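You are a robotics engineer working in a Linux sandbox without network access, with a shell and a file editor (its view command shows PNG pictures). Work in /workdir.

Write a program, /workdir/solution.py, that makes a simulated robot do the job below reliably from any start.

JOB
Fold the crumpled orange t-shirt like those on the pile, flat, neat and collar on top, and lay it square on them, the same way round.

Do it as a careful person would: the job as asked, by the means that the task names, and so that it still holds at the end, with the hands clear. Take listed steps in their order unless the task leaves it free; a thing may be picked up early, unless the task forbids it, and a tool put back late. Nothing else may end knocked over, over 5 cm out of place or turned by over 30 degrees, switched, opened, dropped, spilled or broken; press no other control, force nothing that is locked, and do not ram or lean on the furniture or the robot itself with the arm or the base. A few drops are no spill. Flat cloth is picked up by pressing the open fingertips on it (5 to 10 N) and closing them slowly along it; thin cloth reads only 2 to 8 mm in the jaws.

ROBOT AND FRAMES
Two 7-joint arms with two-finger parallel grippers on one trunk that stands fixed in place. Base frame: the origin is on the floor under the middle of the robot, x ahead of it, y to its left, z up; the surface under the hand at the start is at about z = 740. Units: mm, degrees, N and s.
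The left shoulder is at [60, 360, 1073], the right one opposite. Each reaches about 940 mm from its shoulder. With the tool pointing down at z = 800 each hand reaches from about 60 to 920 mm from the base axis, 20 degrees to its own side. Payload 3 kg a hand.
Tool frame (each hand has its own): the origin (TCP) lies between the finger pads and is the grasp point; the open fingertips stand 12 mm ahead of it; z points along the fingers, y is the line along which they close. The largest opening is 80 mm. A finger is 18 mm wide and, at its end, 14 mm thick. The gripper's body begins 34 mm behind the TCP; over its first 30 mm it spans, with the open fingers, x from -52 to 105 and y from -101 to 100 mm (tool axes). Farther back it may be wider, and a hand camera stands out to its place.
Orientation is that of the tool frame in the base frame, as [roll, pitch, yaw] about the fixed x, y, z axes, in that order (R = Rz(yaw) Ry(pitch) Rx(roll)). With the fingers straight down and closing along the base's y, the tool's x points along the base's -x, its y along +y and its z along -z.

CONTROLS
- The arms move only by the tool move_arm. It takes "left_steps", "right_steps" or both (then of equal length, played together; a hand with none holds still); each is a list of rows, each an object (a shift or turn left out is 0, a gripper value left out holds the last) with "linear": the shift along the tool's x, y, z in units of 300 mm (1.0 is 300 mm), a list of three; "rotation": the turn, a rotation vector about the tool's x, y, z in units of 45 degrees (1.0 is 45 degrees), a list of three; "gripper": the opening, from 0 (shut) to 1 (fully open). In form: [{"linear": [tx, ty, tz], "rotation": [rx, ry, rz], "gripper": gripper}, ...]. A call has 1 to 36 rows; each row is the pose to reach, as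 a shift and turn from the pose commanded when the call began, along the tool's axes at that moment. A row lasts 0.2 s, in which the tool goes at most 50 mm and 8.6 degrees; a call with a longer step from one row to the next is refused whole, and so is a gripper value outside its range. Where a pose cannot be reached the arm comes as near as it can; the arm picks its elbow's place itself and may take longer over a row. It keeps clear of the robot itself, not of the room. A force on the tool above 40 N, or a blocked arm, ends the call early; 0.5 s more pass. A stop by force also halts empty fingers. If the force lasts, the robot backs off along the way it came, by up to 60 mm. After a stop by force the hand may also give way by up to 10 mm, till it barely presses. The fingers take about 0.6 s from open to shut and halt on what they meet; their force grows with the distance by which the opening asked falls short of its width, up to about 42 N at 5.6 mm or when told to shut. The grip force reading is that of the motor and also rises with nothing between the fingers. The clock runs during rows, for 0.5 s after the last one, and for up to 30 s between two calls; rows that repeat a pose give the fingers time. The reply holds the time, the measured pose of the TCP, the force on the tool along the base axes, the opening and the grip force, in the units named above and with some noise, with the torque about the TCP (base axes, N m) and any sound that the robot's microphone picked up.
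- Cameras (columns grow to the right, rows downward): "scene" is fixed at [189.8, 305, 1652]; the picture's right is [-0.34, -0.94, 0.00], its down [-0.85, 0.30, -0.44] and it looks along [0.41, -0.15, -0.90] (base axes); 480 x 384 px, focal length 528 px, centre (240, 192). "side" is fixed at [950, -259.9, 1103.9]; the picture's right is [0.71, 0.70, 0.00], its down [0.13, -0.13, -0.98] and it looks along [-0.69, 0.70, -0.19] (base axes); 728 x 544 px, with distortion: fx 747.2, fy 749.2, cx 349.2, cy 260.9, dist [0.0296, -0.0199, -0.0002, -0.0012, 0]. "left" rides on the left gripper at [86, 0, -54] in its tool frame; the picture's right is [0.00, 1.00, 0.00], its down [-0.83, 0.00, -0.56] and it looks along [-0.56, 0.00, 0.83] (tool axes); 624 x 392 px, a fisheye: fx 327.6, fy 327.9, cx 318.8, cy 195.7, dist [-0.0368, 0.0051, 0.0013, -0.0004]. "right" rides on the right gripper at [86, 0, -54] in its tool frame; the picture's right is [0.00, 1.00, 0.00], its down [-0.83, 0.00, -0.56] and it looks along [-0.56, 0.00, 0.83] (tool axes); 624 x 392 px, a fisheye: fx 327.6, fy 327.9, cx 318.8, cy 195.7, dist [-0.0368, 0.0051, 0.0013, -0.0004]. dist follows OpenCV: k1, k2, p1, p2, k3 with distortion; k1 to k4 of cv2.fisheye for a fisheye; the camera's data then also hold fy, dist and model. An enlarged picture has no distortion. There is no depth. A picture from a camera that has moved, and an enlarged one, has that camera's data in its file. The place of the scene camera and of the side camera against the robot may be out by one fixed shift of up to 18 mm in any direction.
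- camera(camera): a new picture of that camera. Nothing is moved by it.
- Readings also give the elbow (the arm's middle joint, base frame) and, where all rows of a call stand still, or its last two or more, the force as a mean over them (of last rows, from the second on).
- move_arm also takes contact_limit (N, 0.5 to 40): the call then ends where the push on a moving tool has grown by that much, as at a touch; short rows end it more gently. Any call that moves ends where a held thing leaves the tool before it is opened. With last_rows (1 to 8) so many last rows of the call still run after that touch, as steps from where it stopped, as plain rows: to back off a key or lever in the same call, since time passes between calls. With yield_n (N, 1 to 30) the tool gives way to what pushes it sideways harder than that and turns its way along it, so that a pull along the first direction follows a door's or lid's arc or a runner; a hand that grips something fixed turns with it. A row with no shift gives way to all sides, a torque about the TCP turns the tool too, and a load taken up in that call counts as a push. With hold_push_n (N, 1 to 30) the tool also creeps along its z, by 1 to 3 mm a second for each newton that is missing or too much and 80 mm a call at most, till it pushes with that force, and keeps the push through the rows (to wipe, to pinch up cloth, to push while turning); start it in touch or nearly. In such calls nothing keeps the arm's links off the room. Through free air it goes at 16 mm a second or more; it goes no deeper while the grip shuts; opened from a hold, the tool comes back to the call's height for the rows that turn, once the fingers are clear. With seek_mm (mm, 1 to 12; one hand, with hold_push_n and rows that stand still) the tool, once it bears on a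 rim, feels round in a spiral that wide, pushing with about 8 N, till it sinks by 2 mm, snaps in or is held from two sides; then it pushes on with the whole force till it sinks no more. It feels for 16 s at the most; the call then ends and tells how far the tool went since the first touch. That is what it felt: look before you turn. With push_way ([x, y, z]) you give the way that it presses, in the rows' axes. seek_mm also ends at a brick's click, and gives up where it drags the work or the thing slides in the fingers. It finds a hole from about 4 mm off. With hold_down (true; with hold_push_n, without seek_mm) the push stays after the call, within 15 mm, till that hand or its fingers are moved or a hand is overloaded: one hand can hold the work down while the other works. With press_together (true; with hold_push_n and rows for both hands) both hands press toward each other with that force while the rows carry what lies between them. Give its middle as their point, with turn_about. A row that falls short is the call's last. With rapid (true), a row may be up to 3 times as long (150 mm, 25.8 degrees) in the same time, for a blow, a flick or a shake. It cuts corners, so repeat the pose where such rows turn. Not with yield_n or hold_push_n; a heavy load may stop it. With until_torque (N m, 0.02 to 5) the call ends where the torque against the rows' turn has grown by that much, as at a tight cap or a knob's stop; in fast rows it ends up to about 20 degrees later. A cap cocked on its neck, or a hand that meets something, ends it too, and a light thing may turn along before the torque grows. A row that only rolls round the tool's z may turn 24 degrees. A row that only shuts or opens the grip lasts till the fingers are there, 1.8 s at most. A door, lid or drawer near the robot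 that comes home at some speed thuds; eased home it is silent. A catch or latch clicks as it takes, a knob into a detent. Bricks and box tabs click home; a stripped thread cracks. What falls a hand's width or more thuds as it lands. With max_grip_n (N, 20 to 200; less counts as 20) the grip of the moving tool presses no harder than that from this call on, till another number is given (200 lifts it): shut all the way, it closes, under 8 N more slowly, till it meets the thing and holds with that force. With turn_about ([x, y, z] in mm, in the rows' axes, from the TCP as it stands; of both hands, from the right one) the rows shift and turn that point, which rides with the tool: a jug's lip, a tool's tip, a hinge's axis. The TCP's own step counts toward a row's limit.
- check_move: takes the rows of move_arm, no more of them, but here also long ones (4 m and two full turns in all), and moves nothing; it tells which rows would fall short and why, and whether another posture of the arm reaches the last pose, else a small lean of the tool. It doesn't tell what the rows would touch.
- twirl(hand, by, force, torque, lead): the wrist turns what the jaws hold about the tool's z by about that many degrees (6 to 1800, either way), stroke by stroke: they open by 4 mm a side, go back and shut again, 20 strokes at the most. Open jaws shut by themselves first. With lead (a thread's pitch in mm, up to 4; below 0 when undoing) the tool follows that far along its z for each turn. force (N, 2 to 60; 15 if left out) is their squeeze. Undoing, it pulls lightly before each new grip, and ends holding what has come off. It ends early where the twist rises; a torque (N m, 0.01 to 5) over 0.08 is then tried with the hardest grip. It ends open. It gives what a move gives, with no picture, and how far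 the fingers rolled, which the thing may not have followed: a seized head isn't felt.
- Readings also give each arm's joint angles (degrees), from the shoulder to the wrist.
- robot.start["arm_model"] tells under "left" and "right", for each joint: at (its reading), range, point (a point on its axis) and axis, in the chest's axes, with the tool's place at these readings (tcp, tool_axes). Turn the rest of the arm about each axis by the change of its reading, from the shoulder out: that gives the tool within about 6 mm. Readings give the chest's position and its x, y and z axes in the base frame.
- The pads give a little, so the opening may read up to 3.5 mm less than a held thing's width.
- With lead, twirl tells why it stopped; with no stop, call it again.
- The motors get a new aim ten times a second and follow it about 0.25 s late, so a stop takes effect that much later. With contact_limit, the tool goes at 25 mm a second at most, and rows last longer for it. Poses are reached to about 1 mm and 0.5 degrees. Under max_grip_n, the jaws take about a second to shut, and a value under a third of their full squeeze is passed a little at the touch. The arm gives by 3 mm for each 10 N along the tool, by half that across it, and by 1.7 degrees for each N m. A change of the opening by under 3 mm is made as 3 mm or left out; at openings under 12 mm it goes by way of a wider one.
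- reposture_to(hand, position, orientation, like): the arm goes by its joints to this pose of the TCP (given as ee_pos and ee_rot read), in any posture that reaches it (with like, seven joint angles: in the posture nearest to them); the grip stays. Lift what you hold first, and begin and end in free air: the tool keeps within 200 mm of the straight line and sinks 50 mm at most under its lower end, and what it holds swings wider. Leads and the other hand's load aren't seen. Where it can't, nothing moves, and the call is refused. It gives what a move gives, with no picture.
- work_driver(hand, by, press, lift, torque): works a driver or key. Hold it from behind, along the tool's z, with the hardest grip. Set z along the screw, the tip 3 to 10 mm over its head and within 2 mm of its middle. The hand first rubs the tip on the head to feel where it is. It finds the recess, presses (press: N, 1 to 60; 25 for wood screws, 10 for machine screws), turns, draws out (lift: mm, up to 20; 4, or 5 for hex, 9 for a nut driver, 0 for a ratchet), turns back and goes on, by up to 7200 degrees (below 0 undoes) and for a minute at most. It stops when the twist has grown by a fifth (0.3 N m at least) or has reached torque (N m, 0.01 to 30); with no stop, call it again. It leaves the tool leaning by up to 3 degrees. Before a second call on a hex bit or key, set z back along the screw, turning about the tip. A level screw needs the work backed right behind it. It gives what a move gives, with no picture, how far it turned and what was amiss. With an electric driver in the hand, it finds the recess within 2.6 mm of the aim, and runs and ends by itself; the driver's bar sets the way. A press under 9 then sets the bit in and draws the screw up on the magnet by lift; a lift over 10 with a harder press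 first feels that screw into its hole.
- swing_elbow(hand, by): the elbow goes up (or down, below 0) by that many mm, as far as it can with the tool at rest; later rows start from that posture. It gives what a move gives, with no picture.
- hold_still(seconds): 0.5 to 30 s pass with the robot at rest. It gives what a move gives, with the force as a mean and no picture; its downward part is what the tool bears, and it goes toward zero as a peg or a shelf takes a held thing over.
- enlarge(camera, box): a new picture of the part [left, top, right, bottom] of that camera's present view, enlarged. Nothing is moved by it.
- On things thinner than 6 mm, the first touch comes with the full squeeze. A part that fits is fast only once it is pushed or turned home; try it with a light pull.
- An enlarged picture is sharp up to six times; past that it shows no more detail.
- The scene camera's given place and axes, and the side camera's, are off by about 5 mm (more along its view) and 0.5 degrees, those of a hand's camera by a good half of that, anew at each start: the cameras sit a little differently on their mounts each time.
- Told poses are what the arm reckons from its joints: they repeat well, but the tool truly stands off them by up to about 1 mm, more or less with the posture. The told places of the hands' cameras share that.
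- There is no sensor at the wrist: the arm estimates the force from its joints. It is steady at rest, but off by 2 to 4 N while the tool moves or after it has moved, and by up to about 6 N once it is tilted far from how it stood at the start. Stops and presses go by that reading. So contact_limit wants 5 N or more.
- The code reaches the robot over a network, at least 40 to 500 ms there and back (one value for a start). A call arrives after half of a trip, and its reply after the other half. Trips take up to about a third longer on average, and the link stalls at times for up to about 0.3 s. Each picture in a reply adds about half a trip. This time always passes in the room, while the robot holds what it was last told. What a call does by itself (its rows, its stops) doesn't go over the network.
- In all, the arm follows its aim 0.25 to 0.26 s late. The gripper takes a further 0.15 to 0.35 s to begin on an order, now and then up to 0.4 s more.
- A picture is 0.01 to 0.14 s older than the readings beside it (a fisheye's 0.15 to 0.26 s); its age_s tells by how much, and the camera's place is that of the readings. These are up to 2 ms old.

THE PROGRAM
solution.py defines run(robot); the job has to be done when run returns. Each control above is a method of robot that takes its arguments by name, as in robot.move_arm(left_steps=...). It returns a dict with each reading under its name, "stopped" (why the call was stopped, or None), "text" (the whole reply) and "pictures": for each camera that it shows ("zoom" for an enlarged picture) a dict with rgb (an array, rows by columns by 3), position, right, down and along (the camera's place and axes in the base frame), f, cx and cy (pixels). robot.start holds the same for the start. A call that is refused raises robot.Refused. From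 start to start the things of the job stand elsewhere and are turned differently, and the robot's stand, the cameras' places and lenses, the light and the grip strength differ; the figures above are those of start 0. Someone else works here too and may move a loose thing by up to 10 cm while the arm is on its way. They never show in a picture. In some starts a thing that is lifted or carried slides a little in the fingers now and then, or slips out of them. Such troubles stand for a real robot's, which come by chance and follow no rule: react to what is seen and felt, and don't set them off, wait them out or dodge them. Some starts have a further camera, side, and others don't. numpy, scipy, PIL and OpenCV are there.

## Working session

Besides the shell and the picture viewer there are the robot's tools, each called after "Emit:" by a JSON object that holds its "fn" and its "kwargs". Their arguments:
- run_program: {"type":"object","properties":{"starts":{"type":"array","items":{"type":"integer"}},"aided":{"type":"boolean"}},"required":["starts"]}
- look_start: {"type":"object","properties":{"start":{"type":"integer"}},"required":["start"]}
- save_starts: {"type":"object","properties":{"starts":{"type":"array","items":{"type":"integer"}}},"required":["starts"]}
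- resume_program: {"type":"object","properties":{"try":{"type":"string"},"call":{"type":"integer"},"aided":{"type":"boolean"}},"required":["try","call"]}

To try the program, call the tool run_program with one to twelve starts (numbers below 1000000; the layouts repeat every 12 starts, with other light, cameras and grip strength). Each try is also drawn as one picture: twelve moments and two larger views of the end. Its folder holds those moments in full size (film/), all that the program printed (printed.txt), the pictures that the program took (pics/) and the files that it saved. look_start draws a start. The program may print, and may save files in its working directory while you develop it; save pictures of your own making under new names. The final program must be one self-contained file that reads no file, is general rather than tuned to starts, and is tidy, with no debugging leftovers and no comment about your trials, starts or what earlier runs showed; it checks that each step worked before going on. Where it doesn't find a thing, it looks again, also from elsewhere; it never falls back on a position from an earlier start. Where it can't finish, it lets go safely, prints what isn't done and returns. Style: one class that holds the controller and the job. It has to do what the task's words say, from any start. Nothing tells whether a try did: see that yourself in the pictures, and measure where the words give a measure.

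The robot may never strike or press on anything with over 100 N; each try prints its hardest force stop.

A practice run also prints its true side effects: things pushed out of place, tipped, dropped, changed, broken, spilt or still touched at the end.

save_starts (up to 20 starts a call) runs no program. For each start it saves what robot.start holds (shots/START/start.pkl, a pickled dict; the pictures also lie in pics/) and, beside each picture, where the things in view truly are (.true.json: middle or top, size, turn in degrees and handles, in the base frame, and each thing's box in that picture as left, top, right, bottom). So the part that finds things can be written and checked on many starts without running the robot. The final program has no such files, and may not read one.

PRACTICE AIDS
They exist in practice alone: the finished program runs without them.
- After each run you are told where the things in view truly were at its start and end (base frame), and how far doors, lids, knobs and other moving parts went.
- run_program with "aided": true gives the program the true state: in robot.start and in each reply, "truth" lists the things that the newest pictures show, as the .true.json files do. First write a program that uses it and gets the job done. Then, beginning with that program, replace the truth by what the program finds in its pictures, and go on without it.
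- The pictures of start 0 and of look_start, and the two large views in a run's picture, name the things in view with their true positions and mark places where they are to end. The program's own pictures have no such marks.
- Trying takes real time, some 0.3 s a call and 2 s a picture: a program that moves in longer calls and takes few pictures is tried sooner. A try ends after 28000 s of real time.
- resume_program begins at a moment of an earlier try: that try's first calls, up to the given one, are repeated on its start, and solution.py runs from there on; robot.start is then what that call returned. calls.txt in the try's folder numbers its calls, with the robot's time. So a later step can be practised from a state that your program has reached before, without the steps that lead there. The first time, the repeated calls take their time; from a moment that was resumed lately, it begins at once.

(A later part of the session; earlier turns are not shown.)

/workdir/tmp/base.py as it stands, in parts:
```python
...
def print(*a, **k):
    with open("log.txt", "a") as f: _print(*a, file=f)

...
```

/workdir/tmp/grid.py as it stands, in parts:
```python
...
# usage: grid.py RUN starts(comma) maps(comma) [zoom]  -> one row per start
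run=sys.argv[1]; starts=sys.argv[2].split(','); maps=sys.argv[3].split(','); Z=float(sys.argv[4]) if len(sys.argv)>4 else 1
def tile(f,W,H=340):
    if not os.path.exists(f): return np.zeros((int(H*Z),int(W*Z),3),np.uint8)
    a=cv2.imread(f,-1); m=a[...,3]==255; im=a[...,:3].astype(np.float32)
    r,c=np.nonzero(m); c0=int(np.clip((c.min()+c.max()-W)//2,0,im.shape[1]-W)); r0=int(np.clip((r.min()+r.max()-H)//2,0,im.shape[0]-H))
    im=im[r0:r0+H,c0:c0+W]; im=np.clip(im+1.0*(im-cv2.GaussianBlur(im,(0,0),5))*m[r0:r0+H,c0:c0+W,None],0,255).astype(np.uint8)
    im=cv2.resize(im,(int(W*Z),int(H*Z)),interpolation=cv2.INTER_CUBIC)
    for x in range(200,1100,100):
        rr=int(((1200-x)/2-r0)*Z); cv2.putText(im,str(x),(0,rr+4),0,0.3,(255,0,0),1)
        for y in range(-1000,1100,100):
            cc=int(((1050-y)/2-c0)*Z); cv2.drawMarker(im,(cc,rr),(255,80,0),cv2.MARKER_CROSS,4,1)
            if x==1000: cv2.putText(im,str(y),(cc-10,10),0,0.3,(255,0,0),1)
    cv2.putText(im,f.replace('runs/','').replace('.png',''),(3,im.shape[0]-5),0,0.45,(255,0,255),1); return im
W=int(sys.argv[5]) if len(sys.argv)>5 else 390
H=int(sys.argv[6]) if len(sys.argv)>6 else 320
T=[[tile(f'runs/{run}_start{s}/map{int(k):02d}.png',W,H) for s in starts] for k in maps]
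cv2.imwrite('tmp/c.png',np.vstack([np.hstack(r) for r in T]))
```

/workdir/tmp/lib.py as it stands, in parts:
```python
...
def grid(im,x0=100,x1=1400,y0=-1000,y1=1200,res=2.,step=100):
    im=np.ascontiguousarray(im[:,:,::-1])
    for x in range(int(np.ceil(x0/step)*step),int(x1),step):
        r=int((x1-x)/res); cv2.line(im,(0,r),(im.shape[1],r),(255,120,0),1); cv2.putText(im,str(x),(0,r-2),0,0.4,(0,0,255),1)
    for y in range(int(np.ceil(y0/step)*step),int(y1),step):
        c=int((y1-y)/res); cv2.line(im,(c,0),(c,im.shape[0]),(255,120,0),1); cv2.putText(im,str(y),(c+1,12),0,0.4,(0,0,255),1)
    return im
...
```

View /workdir/tmp/c.png

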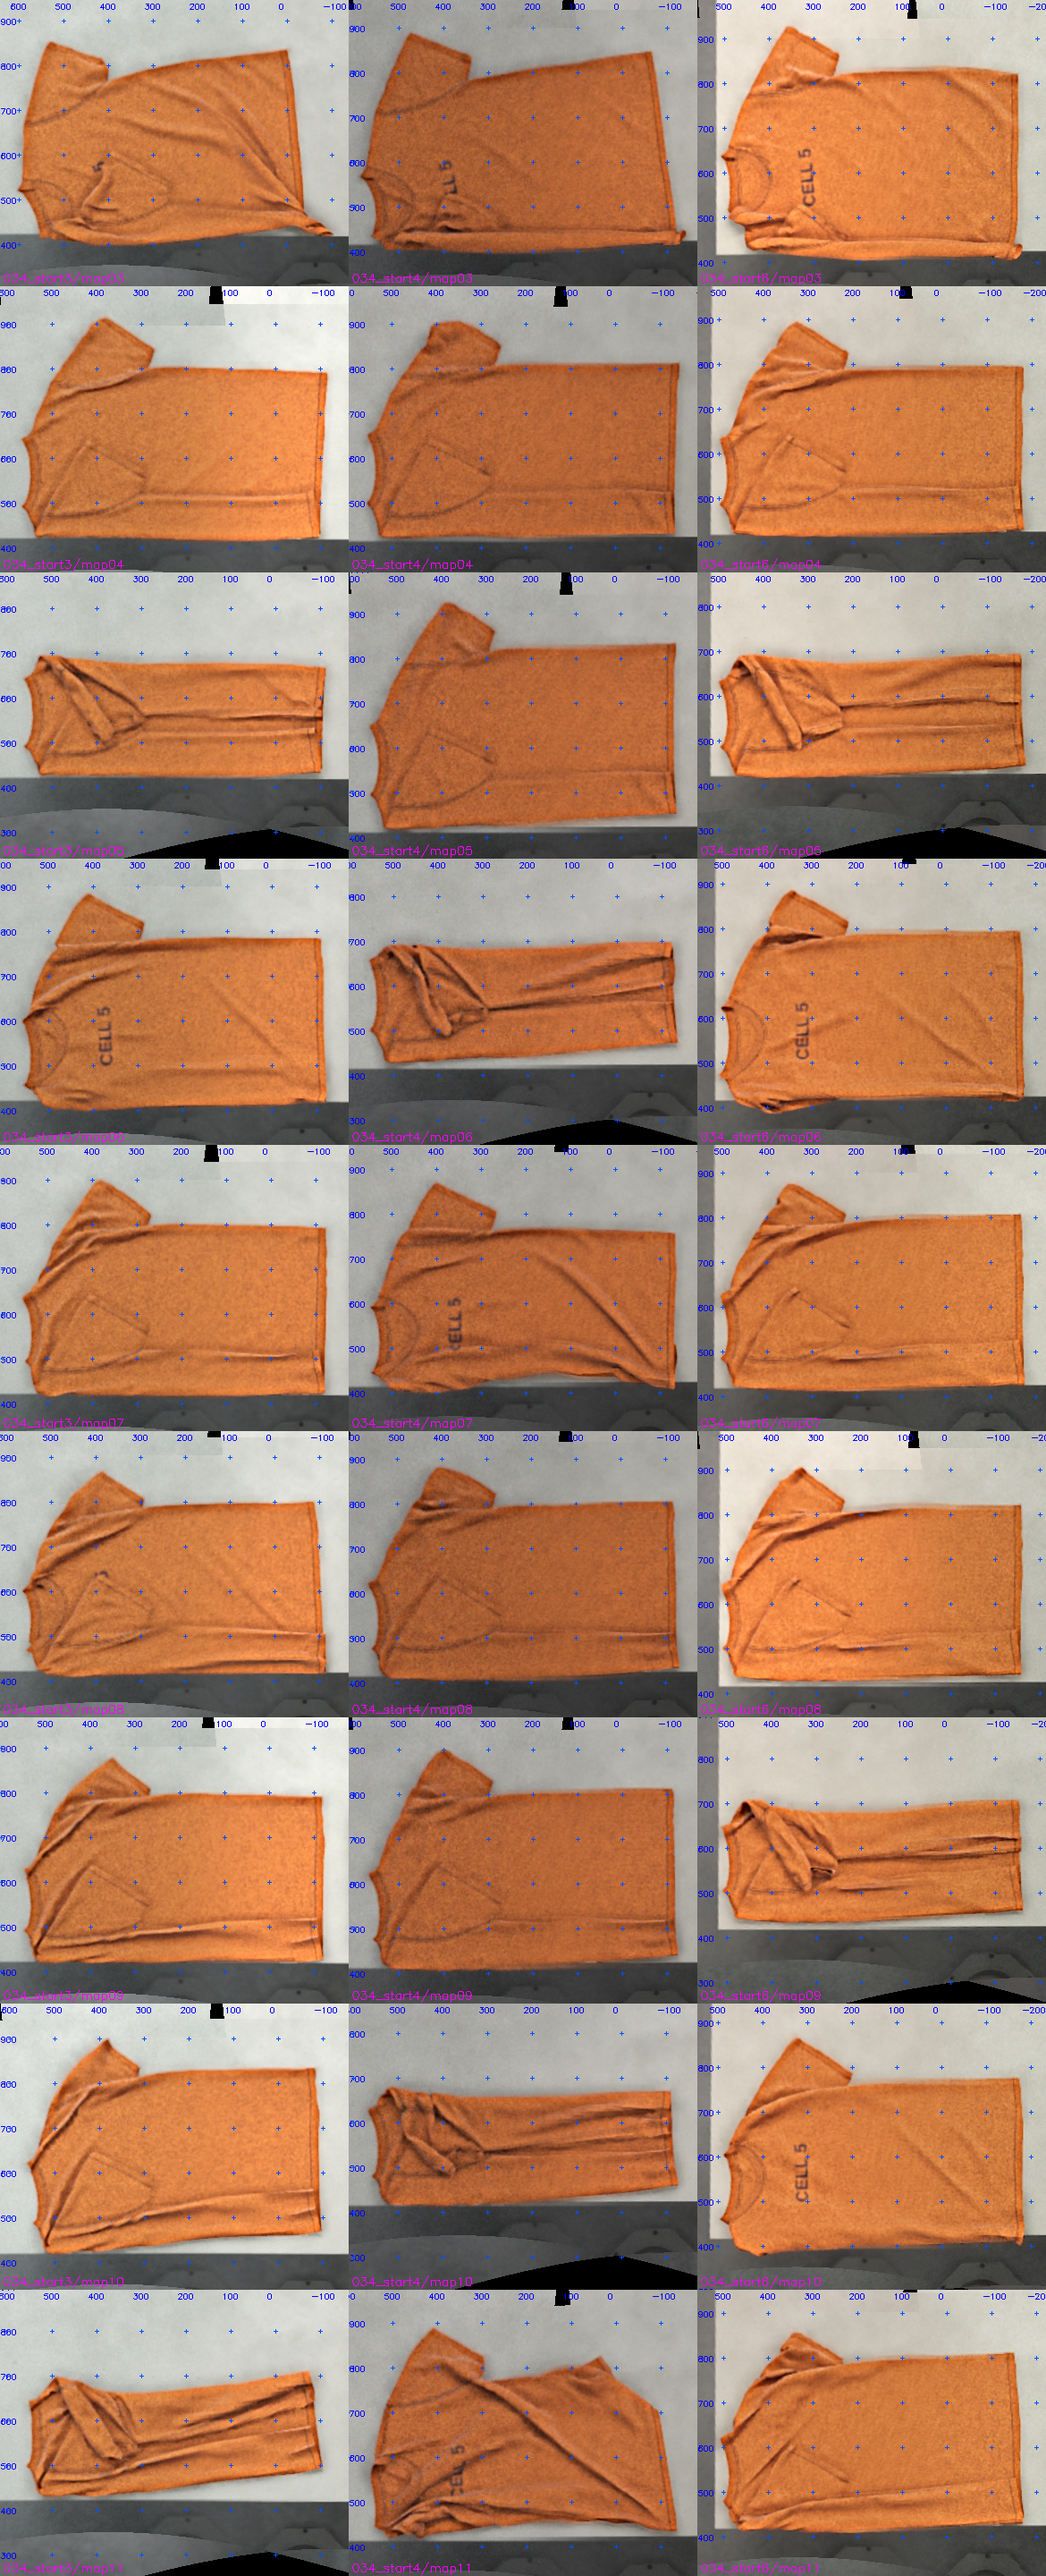

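```bash
cd /workdir && diff <(sed -n '/def fold_far_side/,/self.let_go/p' tmp/main_v6.py) <(sed -n '/def fold_far_side/,/self.let_go/p' main.py); for r in 029 034; do for s in 0 1 2 3 4 5 6 7 8 9 10 11; do grep "^strip" runs/${r}_start$s/log.txt | python -c "
import sys,re,numpy as np
for l in sys.stdin:
    b=np.array(eval(l[l.index('[['):])); print('$r s$s',l[12:l.index('[[')],b.sum(0).tolist())"; done; done; awk '/STEP fold_far/{p=1} p{print} /^strip/{exit}' runs/034_start4/log.txt | cut -c1-200 | grep -v "^pile\|^work"
```

```text
10c10
<         pleats = {"left": np.clip(SLEEVE_TIP + chest.of(edges["left"])[1], 0, 30), "right": 0}
---
>         pleats = {"left": np.clip(self.sleeve_pleat(mask, chest), 0, 30), "right": 0}
029 s0 [0.8 1.4 1.3]  [-3, 1, 2, -2, 0, -2, -4, -10, -5, 16, 8, -21]
029 s1 [0.3 0.2 0.4]  [-9, -3, -1, -3, -3, -5, -5, -7, -5, -3, 4, 6]
029 s2 [0.2 0.4 0.6]  [-9, -3, -1, -7, -9, -13, -11, -15, -15, -9, -2, 1]
029 s3 [0.2 0.7 0.6]  [-15, -15, -11, -11, -11, -11, -11, -13, -11, -7, -2, -5]
029 s4 [0.3 1.7 1.4]  [-6, -5, -8, -12, -15, -15, -14, -14, -12, -11, -1, -20]
029 s5 [0.5 0.9 0.7]  [-21, -9, -3, -5, -7, -11, -9, -9, -9, -7, -4, -5]
029 s6 [0.3 0.9 1.2]  [-16, -12, -13, -13, -15, -17, -17, -21, -21, -23, -15, -15]
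029 s6 [0.4 0.6 0.6]  [-5, -1, 2, 0, -3, -4, -3, -7, -5, -4, -4, -1]
029 s7 [0.4 1.  0.7]  [-9, -9, -7, -9, -11, -13, -13, -15, -17, -13, -7, -5]
029 s8 [0.4 0.5 1.1]  [-21, -15, -11, -13, -17, -21, -21, -21, -23, -21, -17, -23]
029 s8 [0.4 0.5 1.4]  [-31, -31, -29, -31, -33, -35, -37, -31, -29, -25, -17, -23]
029 s9 [0.3 0.9 0.8]  [-5, -5, 0, 1, 2, 2, 2, 2, -3, -3, 2, 7]
029 s10 [0.4 0.9 0.6]  [-9, 0, -2, -5, -11, -15, -13, -13, -15, -9, -3, -5]
029 s11 [0.3 0.1 0.5]  [-13, -7, -3, -5, -5, -5, -5, -9, -5, -3, 4, 3]
034 s0 [0.5 1.2 0.9]  [-11, -11, -11, -13, -17, -21, -19, -23, -23, -21, -10, -7]
034 s1 [0.2 0.5 0.8]  [-21, -13, -11, -11, -11, -15, -15, -17, -17, -14, -11, -7]
034 s2 [0.2 0.5 0.3]  [-7, -3, -1, -1, -3, -3, -3, -5, -5, -3, 0, 5]
034 s3 [0.2 0.6 1. ]  [-23, -17, -11, -13, -13, -17, -17, -23, -23, -21, -17, -13]
034 s4 [0.6 1.6 1.3]  [-35, -32, -27, -31, -31, -29, -25, -31, -28, -25, -16, -17]
034 s4 [0.6 1.2 1.9]  [-47, -41, -38, -39, -37, -35, -31, -32, -31, -23, -22, -17]
034 s5 [0.2 0.  0.3]  [-7, -3, -1, 0, -1, -2, -4, -5, -5, -2, 2, -1]
034 s6 [0.6 0.9 1.2]  [-11, -7, -9, -14, -17, -17, -17, -16, -13, -9, -2, -11]
034 s6 [0.8 1.4 2. ]  [-16, -15, -14, -23, -27, -28, -27, -28, -27, -21, -7, -23]
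034 s7 [0.2 0.3 0.6]  [-7, -5, -5, -7, -11, -13, -13, -15, -13, -9, -4, 3]
034 s8 [0.3 0.4 0.6]  [-1, 0, 1, 0, -5, -9, -11, -13, -11, -9, -4, -1]
034 s10 [0.2 0.1 0.5]  [-9, -5, -3, -9, -7, -9, -7, -5, -5, -3, 2, 3]
STEP fold_far_side 1 True
chest [566. 562.] 90.0 92.838196 65.09849
hem [ 833.4 -118.8] 92.1 1.0 2.2
spots -90.4 -222.3 -572.4 -116.8 2.0
  #70 t=129.4 (1043) l[907,387,824] F[1,-1,3] o44.1 j[3,56,36,-8] r[825,-97,825] F[2,-2,1] o44.1 j[21,53,56,-36]
share left 15.8 1964
share right 1.3 1966
  #73 t=130.9 (1051) l[908,387,764] F[2,0,1] o44.1 j[3,49,34,-8] r[826,-97,764] F[2,-1,0] o44.1 j[20,49,52,-37]
  #74 t=132.7 (1063) l[908,387,757] F[1,-1,3] o44.1 j[3,47,34,-8] r[825,-97,756] F[2,-1,1] o44.1 j[20,48,52,-37]
  #75 t=133.7 (1071) l[908,387,757] F[1,-1,2] o44.1 j[3,47,34,-8] r[825,-97,755] F[0,-2,4] o44.1 j[20,47,53,-37]
  #76 t=134.5 (1077) l[908,387,756] F[0,0,6] o43.9 j[3,47,34,-8] r[825,-97,756] F[0,-2,4] o44.1 j[20,47,53,-37]
  #77 t=140.0 (1118) l[908,387,756] F[2,-1,6] o22.3 j[3,48,34,-8] r[825,-97,755] F[1,-2,4] o22.3 j[20,47,52,-37]
  #78 t=145.6 (1159) l[908,387,756] F[0,1,7] o6.1 j[3,47,34,-8] r[825,-97,756] F[2,0,6] o2.3 j[20,46,53,-37]
  #79 t=152.0 (1256) l[517,376,765] F[0,-1,3] o5.0 j[21,141,16,-150] r[631,-102,765] F[3,-1,0] o2.1 j[28,106,36,-79]
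  #81 t=153.3 (1269) l[517,376,765] F[0,0,2] o39.9 j[21,141,16,-150] r[631,-103,765] F[2,-2,0] o40.1 j[28,106,36,-79]
  #82 t=155.1 (1279) l[459,375,844] F[1,2,0] o39.9 j[41,156,20,-168] r[572,-104,844] F[0,-1,-1] o40.1 j[35,121,37,-79]
swing
  #83 t=156.1 (1280) l[459,375,844] F[1,1,1] o39.9 j[41,156,20,-168] r[572,-104,845] F[1,-2,0] o40.1 j[27,122,36,-84] !! ['right hand SHORT: row 1']
  #84 t=157.3 (1280) l[471,374,892] F[1,-1,1] o80.0 j[43,153,32,-160] r[570,-107,891] F[2,-3,-1] o80.0 j[29,122,42,-76]
swing
  #85 t=158.2 (1281) l[472,374,891] F[0,0,1] o80.0 j[43,153,32,-160] r[570,-106,891] F[2,-3,-2] o80.0 j[29,122,42,-76] !! ['right hand SHORT: row 1']
  #86 t=159.4 (1282) l[487,374,947] F[0,1,0] o80.0 j[42,147,45,-142] r[566,-110,947] F[1,-3,0] o80.0 j[29,120,50,-65]
  #87 t=163.7 (1284) l[585,370,1291] F[-1,-1,0] o80.0 j[58,73,115,7] r[546,-129,1291] F[2,0,-1] o80.0 j[24,71,113,28]
  #88 t=166.3 (1285) l[586,370,1292] F[1,0,1] o80.0 j[-1,72,114,-1] r[546,-129,1292] F[1,-2,0] o80.0 j[24,71,113,27]
map 6 after call 90 791.0 own [[620, -112, 757], [558, -119, 747], [634, 427, 749], [509, 369, 766]] neck [585.0, 535.0, 742.0] cor [[691, -119, 757], [663, 550, 742], [442, 514, 753], [471, -133, 755
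packet [ 583.3 -127.9] 92.7 681.0 241.4 2.5
chest [576. 556.] 91.5 80.39996 0.32523823
strip flaws [0.6 1.6 1.3] [[-20, -18, -15, -15, -12, -10, -8, -14, -15, -15, -13, -13], [-15, -14, -12, -16, -19, -19, -17, -17, -13, -10, -3, -4]]
```

```bash
cd /workdir && for s in 4 6 3 2 5; do awk '/^map/{m=$0} /STEP fold_far/{print m; p=1} p&&/^map/{print; p=0}' runs/034_start$s/log.txt | sed 's/{.*//; s/after call//' | cut -c1-230; done; python tmp/grid.py 034 4,6,2 4,5,6 1.5
```

```text
map 5  69 766.0 own [[818, -122, 742], [539, -111, 747], [629, 431, 749], [913, 394, 743]] neck [583.0, 537.0, 742.0] cor [[832, -122, 742], [922, 392, 758], [439, 523, 754], [451, -122, 756]] 
map 6  90 791.0 own [[620, -112, 757], [558, -119, 747], [634, 427, 749], [509, 369, 766]] neck [585.0, 535.0, 742.0] cor [[691, -119, 757], [663, 550, 742], [442, 514, 753], [471, -133, 755]] 
map 9  155 772.0 own [[787, -108, 742], [501, -111, 747], [636, 417, 749], [886, 417, 744]] neck [563.0, 542.0, 742.0] cor [[812, -109, 743], [897, 409, 750], [435, 526, 766], [436, -120, 745]] 
map 10  173 782.0 own [[593, -101, 754], [522, -110, 747], [639, 418, 746], [521, 386, 767]] neck [565.0, 543.0, 742.0] cor [[669, -108, 745], [664, 531, 744], [437, 524, 766], [458, -123, 756]] 
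map 4  68 767.0 own [[767, -184, 742], [511, -172, 747], [626, 360, 754], [881, 346, 743]] neck [567.0, 484.0, 742.0] cor [[792, -182, 746], [894, 340, 747], [428, 465, 760], [426, -184, 754]] 
map 5  85 783.0 own [[606, -177, 751], [527, -175, 747], [624, 356, 754], [517, 315, 766]] neck [565.0, 484.0, 742.0] cor [[689, -177, 753], [679, 461, 755], [426, 461, 761], [440, -188, 755]] 
map 8  136 772.0 own [[781, -162, 742], [513, -153, 747], [651, 367, 756], [891, 365, 743]] neck [585.0, 498.0, 742.0] cor [[819, -159, 747], [878, 384, 750], [451, 484, 754], [437, -160, 754]] 
map 9  153 781.0 own [[615, -157, 760], [531, -153, 747], [645, 358, 756], [550, 318, 764]] neck [587.0, 497.0, 742.0] cor [[704, -154, 749], [698, 469, 755], [454, 480, 754], [456, -163, 754]] 
map 4  58 768.0 own [[784, -117, 742], [531, -83, 751], [621, 442, 749], [902, 414, 743]] neck [570.0, 558.0, 742.0] cor [[895, 423, 748], [437, 547, 749], [424, -96, 752], [796, -114, 742]] 
map 5  77 779.0 own [[571, -103, 761], [534, -87, 755], [621, 436, 745], [528, 369, 761]] neck [569.0, 552.0, 742.0] cor [[671, -111, 742], [695, 533, 751], [437, 539, 750], [434, -100, 750]] 
map 10  165 771.0 own [[795, -83, 742], [538, -82, 746], [629, 438, 746], [857, 409, 741]] neck [568.0, 553.0, 742.0] cor [[832, -82, 742], [849, 453, 752], [437, 532, 760], [471, -96, 757]] 
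map 11  183 786.0 own [[676, -71, 762], [563, -85, 746], [631, 437, 745], [551, 387, 763]] neck [577.0, 554.0, 742.0] cor [[710, -74, 756], [645, 558, 742], [446, 539, 760], [497, -105, 757]] 
map 4  57 763.0 own [[736, -193, 742], [487, -161, 757], [585, 378, 751], [871, 339, 751]] neck [542.0, 487.0, 742.0] cor [[891, 327, 745], [391, 478, 752], [386, -167, 751], [749, -192, 742]] 
map 5  74 774.0 own [[550, -180, 750], [494, -160, 757], [586, 377, 751], [475, 342, 772]] neck [543.0, 486.0, 742.0] cor [[643, -185, 747], [669, 466, 746], [391, 474, 752], [391, -168, 750]] 
map 4  59 763.0 own [[794, -177, 742], [528, -162, 747], [624, 376, 752], [900, 363, 748]] neck [566.0, 497.0, 742.0] cor [[806, -175, 742], [918, 347, 742], [426, 483, 753], [428, -168, 756]] 
map 5  76 772.0 own [[594, -172, 750], [530, -165, 748], [626, 374, 747], [530, 319, 763]] neck [564.0, 493.0, 742.0] cor [[697, -170, 754], [692, 483, 743], [425, 475, 753], [444, -172, 755]] 
```

View /workdir/tmp/c.png

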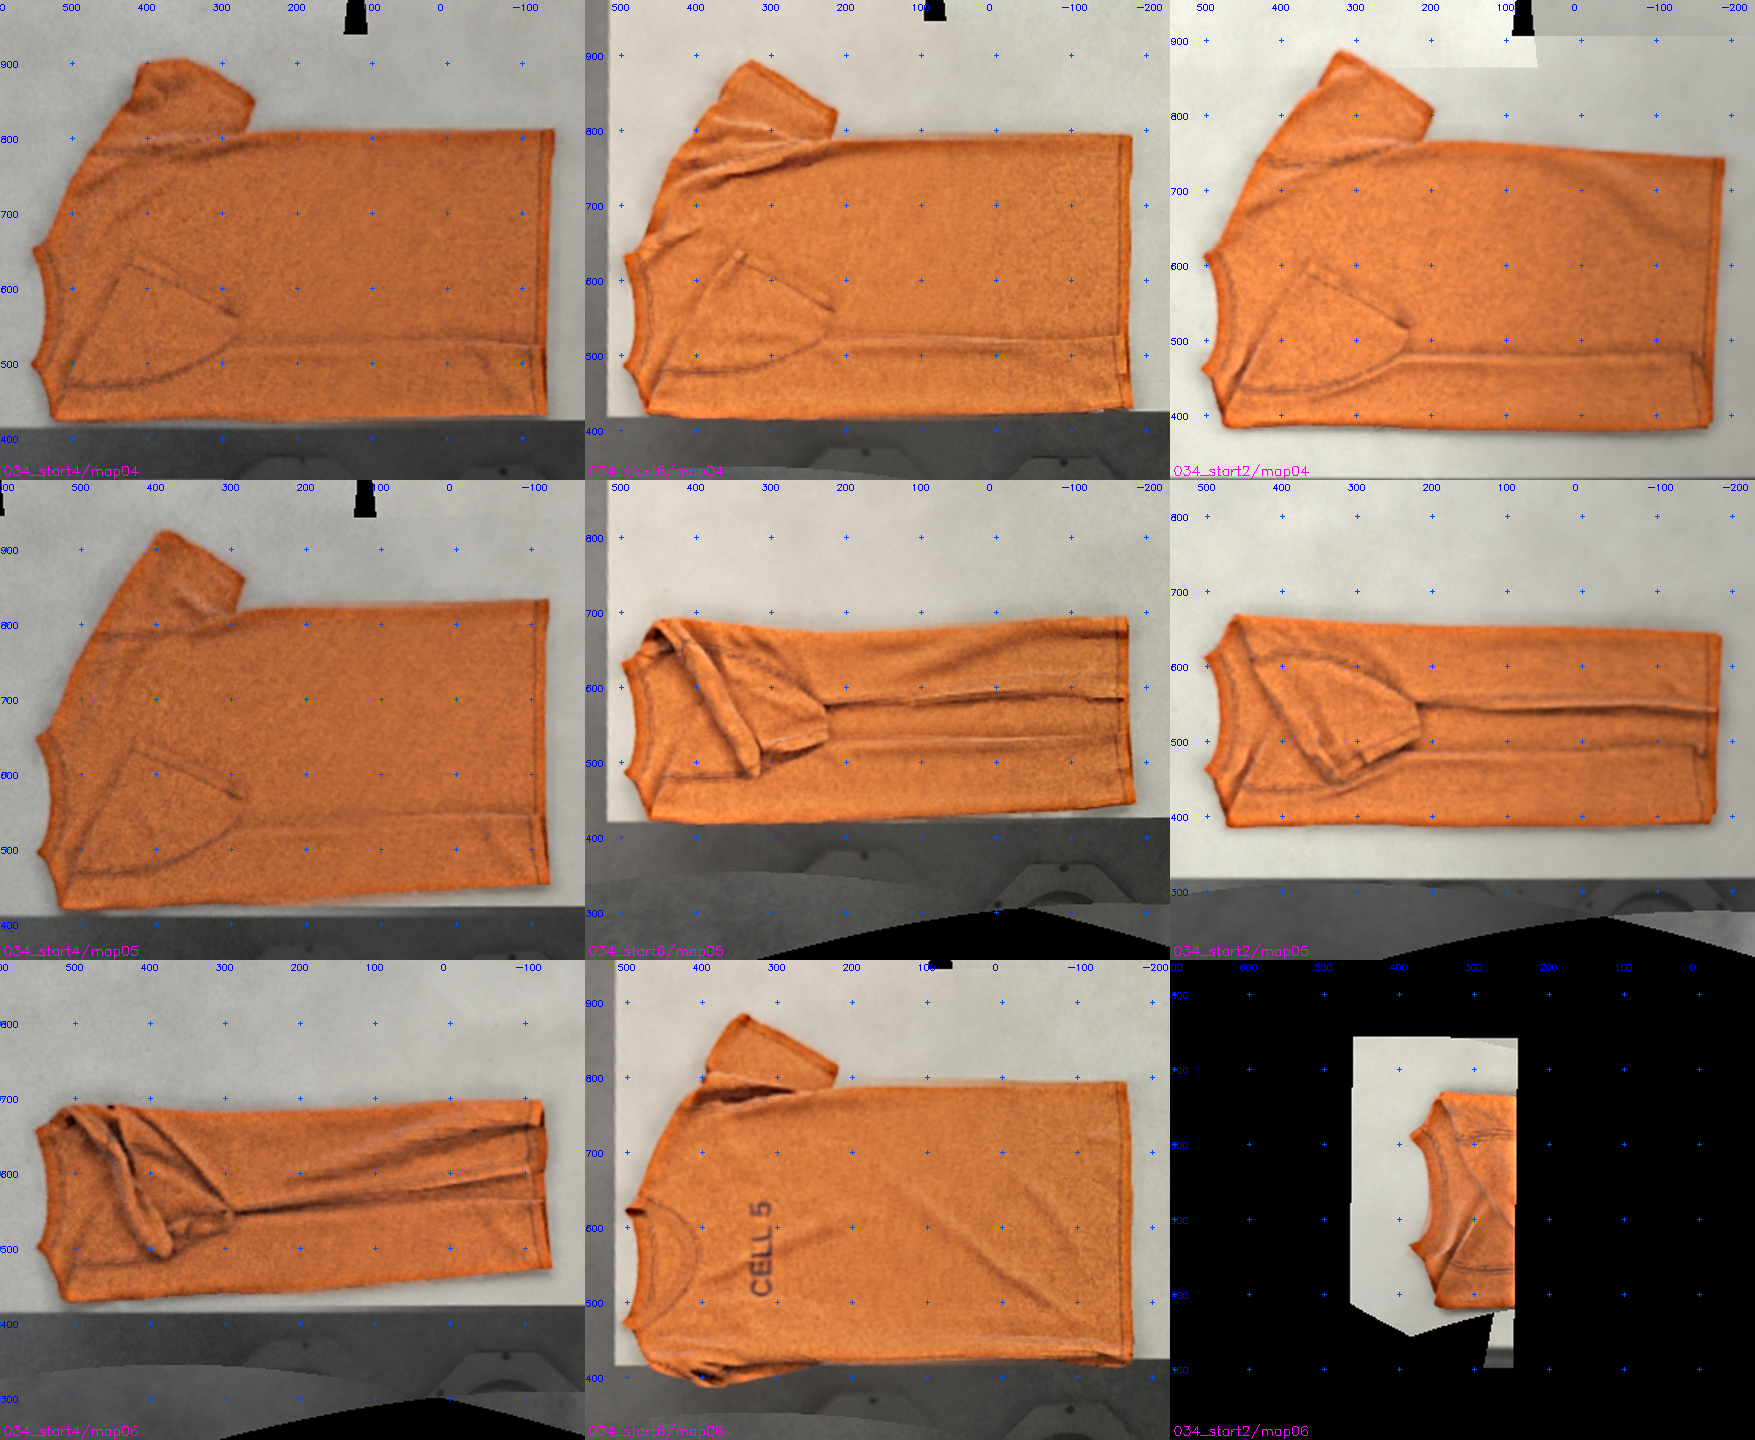

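```bash
cd /workdir && for s in 1 10; do echo == $s; grep -n "" runs/034_start$s/log.txt | awk -F: '/:inspect/{n=$1} {a[NR]=$0} END{for(i=n+1;i<=NR&&i<n+14;i++) print a[i]}' | cut -d: -f2- | cut -c1-330; done; grep "passed its" runs/034_start0/log.txt | cut -c1-300; for s in 9 11; do echo == $s; grep -B5 -A8 "SETBACK the shirt slipped" runs/034_start$s/log.txt | cut -c1-260; done
```

```text
== 1
  #239 t=451.3 (3074) l[503,-127,980] F[0,2,0] o80.1 j[28,113,35,-51] r[505,-465,980] F[-1,0,2] o80.1 j[-16,138,55,-122]
  #240 t=452.9 (3075) l[503,-126,981] F[0,4,-1] o80.1 j[1,112,38,-60] r[505,-465,980] F[-1,0,2] o80.1 j[-16,138,55,-122]
ends {'right': array([-172.,   93.]), 'left': array([-178.,  159.])}
  #245 t=455.8 (3081) l[503,-126,981] F[0,2,-1] o80.1 j[1,112,38,-60] r[524,-239,928] F[0,0,0] o80.1 j[7,138,45,-59] !! ['right hand SHORT: row 6 (row 6: the arm would meet the other arm; short by 17.0 mm and 2.0 degrees)']
refused it found no way there; nothing moved
  #247 t=456.8 (3082) l[503,-126,981] F[0,2,-1] o80.1 j[1,112,38,-60] r[524,-239,927] F[0,1,0] o80.1 j[7,138,45,-59] !! ['right hand SHORT: row 1 (row 1: the arm would meet the other arm; short by 14.0 mm and 1.0 degrees)']
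  #248 t=457.6 (3082) l[503,-126,981] F[0,2,-1] o80.1 j[1,112,38,-60] r[524,-239,927] F[0,1,0] o80.1 j[7,138,45,-59] !! ['right hand SHORT: row 1 (row 1: the arm would meet the other arm; short by 14.0 mm and 1.0 degrees)']
  #249 t=458.4 (3083) l[503,-126,981] F[0,2,-1] o80.1 j[1,112,38,-60] r[524,-239,927] F[0,1,0] o80.1 j[7,138,45,-59] !! ['right hand SHORT: row 1 (row 1: the arm would meet the other arm; short by 14.0 mm and 1.0 degrees)']
  #250 t=459.3 (3084) l[503,-126,981] F[0,2,-1] o80.1 j[1,112,38,-60] r[524,-239,927] F[0,1,0] o80.1 j[7,138,45,-59] !! ['right hand SHORT: row 1 (row 1: the arm would meet the other arm; short by 6.0 mm and 4.0 degrees)']
refused it found no way there; nothing moved
  #252 t=460.3 (3085) l[503,-126,981] F[0,2,-1] o80.1 j[1,112,38,-60] r[524,-239,927] F[0,1,0] o80.1 j[7,138,45,-59] !! ['right hand SHORT: row 1 (row 1: the arm would meet the other arm; short by 12.0 mm and 7.0 degrees)']
  #254 t=461.3 (3087) l[503,-126,981] F[0,3,-1] o80.1 j[1,112,38,-60] r[524,-239,927] F[0,1,0] o80.1 j[7,138,45,-59] !! ['right hand SHORT: row 1 (row 1: the arm would meet the other arm; short by 13.0 mm and 7.0 degrees)']
== 10
  #161 t=280.8 (2380) l[454,76,979] F[1,1,0] o80.0 j[5,144,35,-80] r[456,-264,981] F[-2,0,1] o80.0 j[-12,153,44,-100]
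ends {'right': array([-186.,  161.]), 'left': array([-182.,  153.])}
  #166 t=283.8 (2388) l[453,76,980] F[1,0,1] o80.0 j[5,144,35,-80] r[456,-265,979] F[0,2,1] o80.0 j[-41,154,41,-88] !! ['stopped in row 1 (right hand): the arm was blocked (forearm on something outside); the commanded pose is now the measured one']
refused it found no way there; nothing moved
swing
  #168 t=284.9 (2389) l[453,76,980] F[1,0,0] o80.0 j[5,144,35,-80] r[456,-265,978] F[0,1,1] o80.0 j[-32,154,41,-92] !! ['right hand SHORT: row 1']
  #169 t=286.0 (2390) l[453,75,980] F[2,-1,1] o80.0 j[5,144,35,-80] r[458,-208,965] F[0,1,0] o80.0 j[-22,152,38,-62]
  #170 t=288.7 (2392) l[458,84,982] F[3,2,2] o80.0 j[4,144,35,-84] r[466,-39,920] F[-1,2,-1] o80.0 j[-4,133,39,32] !! ['stopped in row 11 (left hand): the force on the tool passed its limit at 40 N (the readings are from after the stop); the commanded pose is now the measured one', 'right hand SHORT: row 10 (row 10: the arm woul
  #172 t=291.6 (2396) l[465,94,992] F[2,1,2] o80.0 j[2,145,35,-86] r[466,-17,930] F[0,1,0] o80.0 j[60,128,48,64] !! ['stopped in row 3 (left hand): the force on the tool passed its limit at 53 N (the readings are from after the stop) (hand on the other arm); the commanded pose is now the measured one', 'right hand SHORT: row 3 (
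  #238 t=490.5 (3103) l[464,92,978] F[2,-1,0] o79.6 j[-6,144,36,-87] r[466,-36,1017] F[-1,-3,-1] o79.7 j[70,128,54,32] !! ['stopped in row 14 (left hand): the force on the tool passed its limit at 53 N (the readings are from after the stop) (hand on the other arm); the commanded pose is now the meas
  #240 t=492.1 (3104) l[468,105,971] F[2,1,-2] o79.6 j[-7,144,37,-90] r[470,-23,1009] F[-1,-3,-1] o79.7 j[70,127,52,40] !! ['stopped in row 3 (left hand): the force on the tool passed its limit at 60 N (the readings are from after the stop) (hand on the other arm); the commanded pose is now the meas
  #242 t=494.0 (3106) l[477,122,969] F[2,-1,-1] o79.6 j[-9,144,38,-94] r[471,-3,1013] F[0,-1,-1] o79.7 j[66,122,58,58] !! ['stopped in row 3 (right hand): the force on the tool passed its limit at 58 N (the readings are from after the stop) (hand on the other arm); the commanded pose is now the meas
== 9
  #158 t=307.3 (2154) l[652,414,791] F[0,1,0] o4.8 j[23,115,33,-78] r[654,-110,791] F[0,0,0] o4.3 j[16,104,37,-56]
swing
  #159 t=308.2 (2166) l[652,414,791] F[0,1,0] o4.8 j[23,115,33,-78] r[654,-110,791] F[0,0,0] o4.3 j[16,104,37,-56] !! ['right hand SHORT: row 1']
  #160 t=309.7 (2183) l[674,419,883] F[-2,-1,-1] o4.8 j[27,112,44,-83] r[672,-115,878] F[-1,0,1] o4.3 j[18,102,46,-60]
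  #161 t=314.4 (2250) l[936,466,1295] F[-2,0,-1] o4.8 j[24,45,35,-88] r[844,-156,1219] F[0,0,0] o0.0 j[18,47,69,-71] !! ['stopped in row 19 (right hand): the held thing left the tool; the commanded pose is now the measured one']
SETBACK the shirt slipped from the right hand
  #162 t=318.3 (2289) l[606,477,1295] F[-1,-2,0] o4.8 j[21,132,16,-132] r[515,-146,1218] F[0,2,0] o0.0 j[20,130,50,-69]
  #163 t=323.9 (2361) l[546,476,840] F[-2,-1,2] o4.8 j[111,149,52,-209] r[454,-147,839] F[0,2,0] o0.0 j[130,158,-17,-32]
  #164 t=325.4 (2378) l[546,476,840] F[-2,-1,2] o39.6 j[111,149,52,-209] r[454,-147,839] F[0,2,0] o40.1 j[130,158,-17,-32]
  #165 t=328.0 (2407) l[546,477,920] F[-2,-2,1] o39.8 j[98,153,55,-189] r[454,-146,919] F[0,1,0] o40.1 j[53,161,-1,-40]
work [ 530. -169.]
  #166 t=332.3 (2450) l[549,392,1292] F[-1,1,-1] o79.7 j[69,79,125,-38] r[510,-108,1292] F[-1,1,0] o79.9 j[32,78,110,30]
  #167 t=336.4 (2453) l[550,392,1292] F[1,1,0] o79.7 j[6,82,112,-3] r[510,-109,1292] F[0,0,0] o79.9 j[32,78,110,30]
  #168 t=337.9 (2455) l[550,392,1292] F[1,1,0] o79.7 j[6,82,112,-3] r[510,-110,1292] F[0,1,0] o79.9 j[20,78,110,29]
== 11
  #27 t=45.3 (497) l[708,-134,758] F[-3,0,3] o49.5 j[13,46,52,45] r[320,-175,1012] F[1,0,1] o2.7 j[15,163,56,-63]
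  #28 t=46.1 (506) l[708,-134,758] F[-4,-1,7] o49.5 j[13,46,52,45] r[319,-175,1012] F[1,0,1] o2.7 j[15,163,56,-63]
  #29 t=47.7 (524) l[708,-134,758] F[-2,0,6] o24.1 j[13,46,52,45] r[319,-175,1012] F[1,0,1] o2.7 j[15,163,56,-63]
  #30 t=53.3 (577) l[709,-134,758] F[-2,0,7] o7.1 j[12,46,52,45] r[319,-175,1012] F[1,0,1] o2.7 j[15,163,56,-63]
  #31 t=59.6 (665) l[924,278,1352] F[2,-1,0] o0.0 j[0,49,29,95] r[854,-326,1234] F[0,-1,0] o2.7 j[-2,48,72,-88] !! ['stopped in row 28 (left hand): the held thing left the tool; the commanded pose is now the measured one']
SETBACK the shirt slipped from the left hand
  #32 t=62.8 (712) l[594,343,1351] F[2,-2,-2] o0.0 j[-1,134,11,84] r[525,-260,1234] F[0,-1,0] o2.7 j[3,130,55,-76]
  #33 t=68.3 (797) l[543,343,916] F[3,1,1] o0.0 j[98,156,49,-13] r[472,-260,883] F[-1,1,2] o2.6 j[31,158,1,-27] !! ['left hand SHORT: row 16 (row 16: joint 5 at its end (1 is at the shoulder); short by 20.0 mm and 0.0 degrees)']
  #34 t=69.7 (819) l[543,343,916] F[3,1,1] o40.0 j[98,156,49,-13] r[472,-261,883] F[-1,0,1] o39.6 j[31,158,1,-27]
  #35 t=71.5 (835) l[544,343,996] F[2,0,-1] o40.0 j[84,158,46,-9] r[472,-260,963] F[-2,0,-2] o39.6 j[14,163,14,-71]
work [ 530.  -294.2]
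  #36 t=76.1 (839) l[610,206,1292] F[-2,-1,0] o80.1 j[106,54,126,-2] r[570,-293,1292] F[-1,-3,0] o79.6 j[15,76,113,8]
  #37 t=80.7 (845) l[610,205,1292] F[-2,-1,1] o80.1 j[7,56,118,17] r[570,-293,1292] F[1,-2,1] o79.6 j[15,76,113,8]
pile [ 527. -640.] 0.0 [354. 280.]
```

```bash
cd /workdir && python - <<'E'
import re
s=open('tmp/grid.py').read()
s=s.replace("T=[[tile(f'runs/{run}_start{s}/map{int(k):02d}.png',W,H) for s in starts] for k in maps]","T=[[tile(f'runs/{run}_start{s}/map{int(k):02d}.png',W,H) for s in starts] for k in maps]\nif len(maps)>len(starts): T=list(zip(*T))")
open('tmp/grid.py','w').write(s)
open('tmp/tiles.py','w').write(s[:s.index("run=sys.argv")]+"Z=float(sys.argv[2]); C=int(sys.argv[1])\n"+s[s.index("def tile"):s.index("W=int(sys.argv[5])")]+"""T=[]
for a in sys.argv[3:]:
    r,ss,ks=a.split(':'); T+=[tile(f'runs/{r}_start{s}/map{int(k):02d}.png',400,330) for s in ss.split(',') for k in ks.split(',')]
T+=[0*T[0]]*(-len(T)%C)
cv2.imwrite('tmp/c.png',np.vstack([np.hstack(T[i:i+C]) for i in range(0,len(T),C)]))
""")
E
python tmp/tiles.py 6 0.8 034:9:2,3,4,5,6,7,8,9 034:11:2,3 029:11:2,3 034:0:3,4,5,6,7,8
```

```text
(no output)
```

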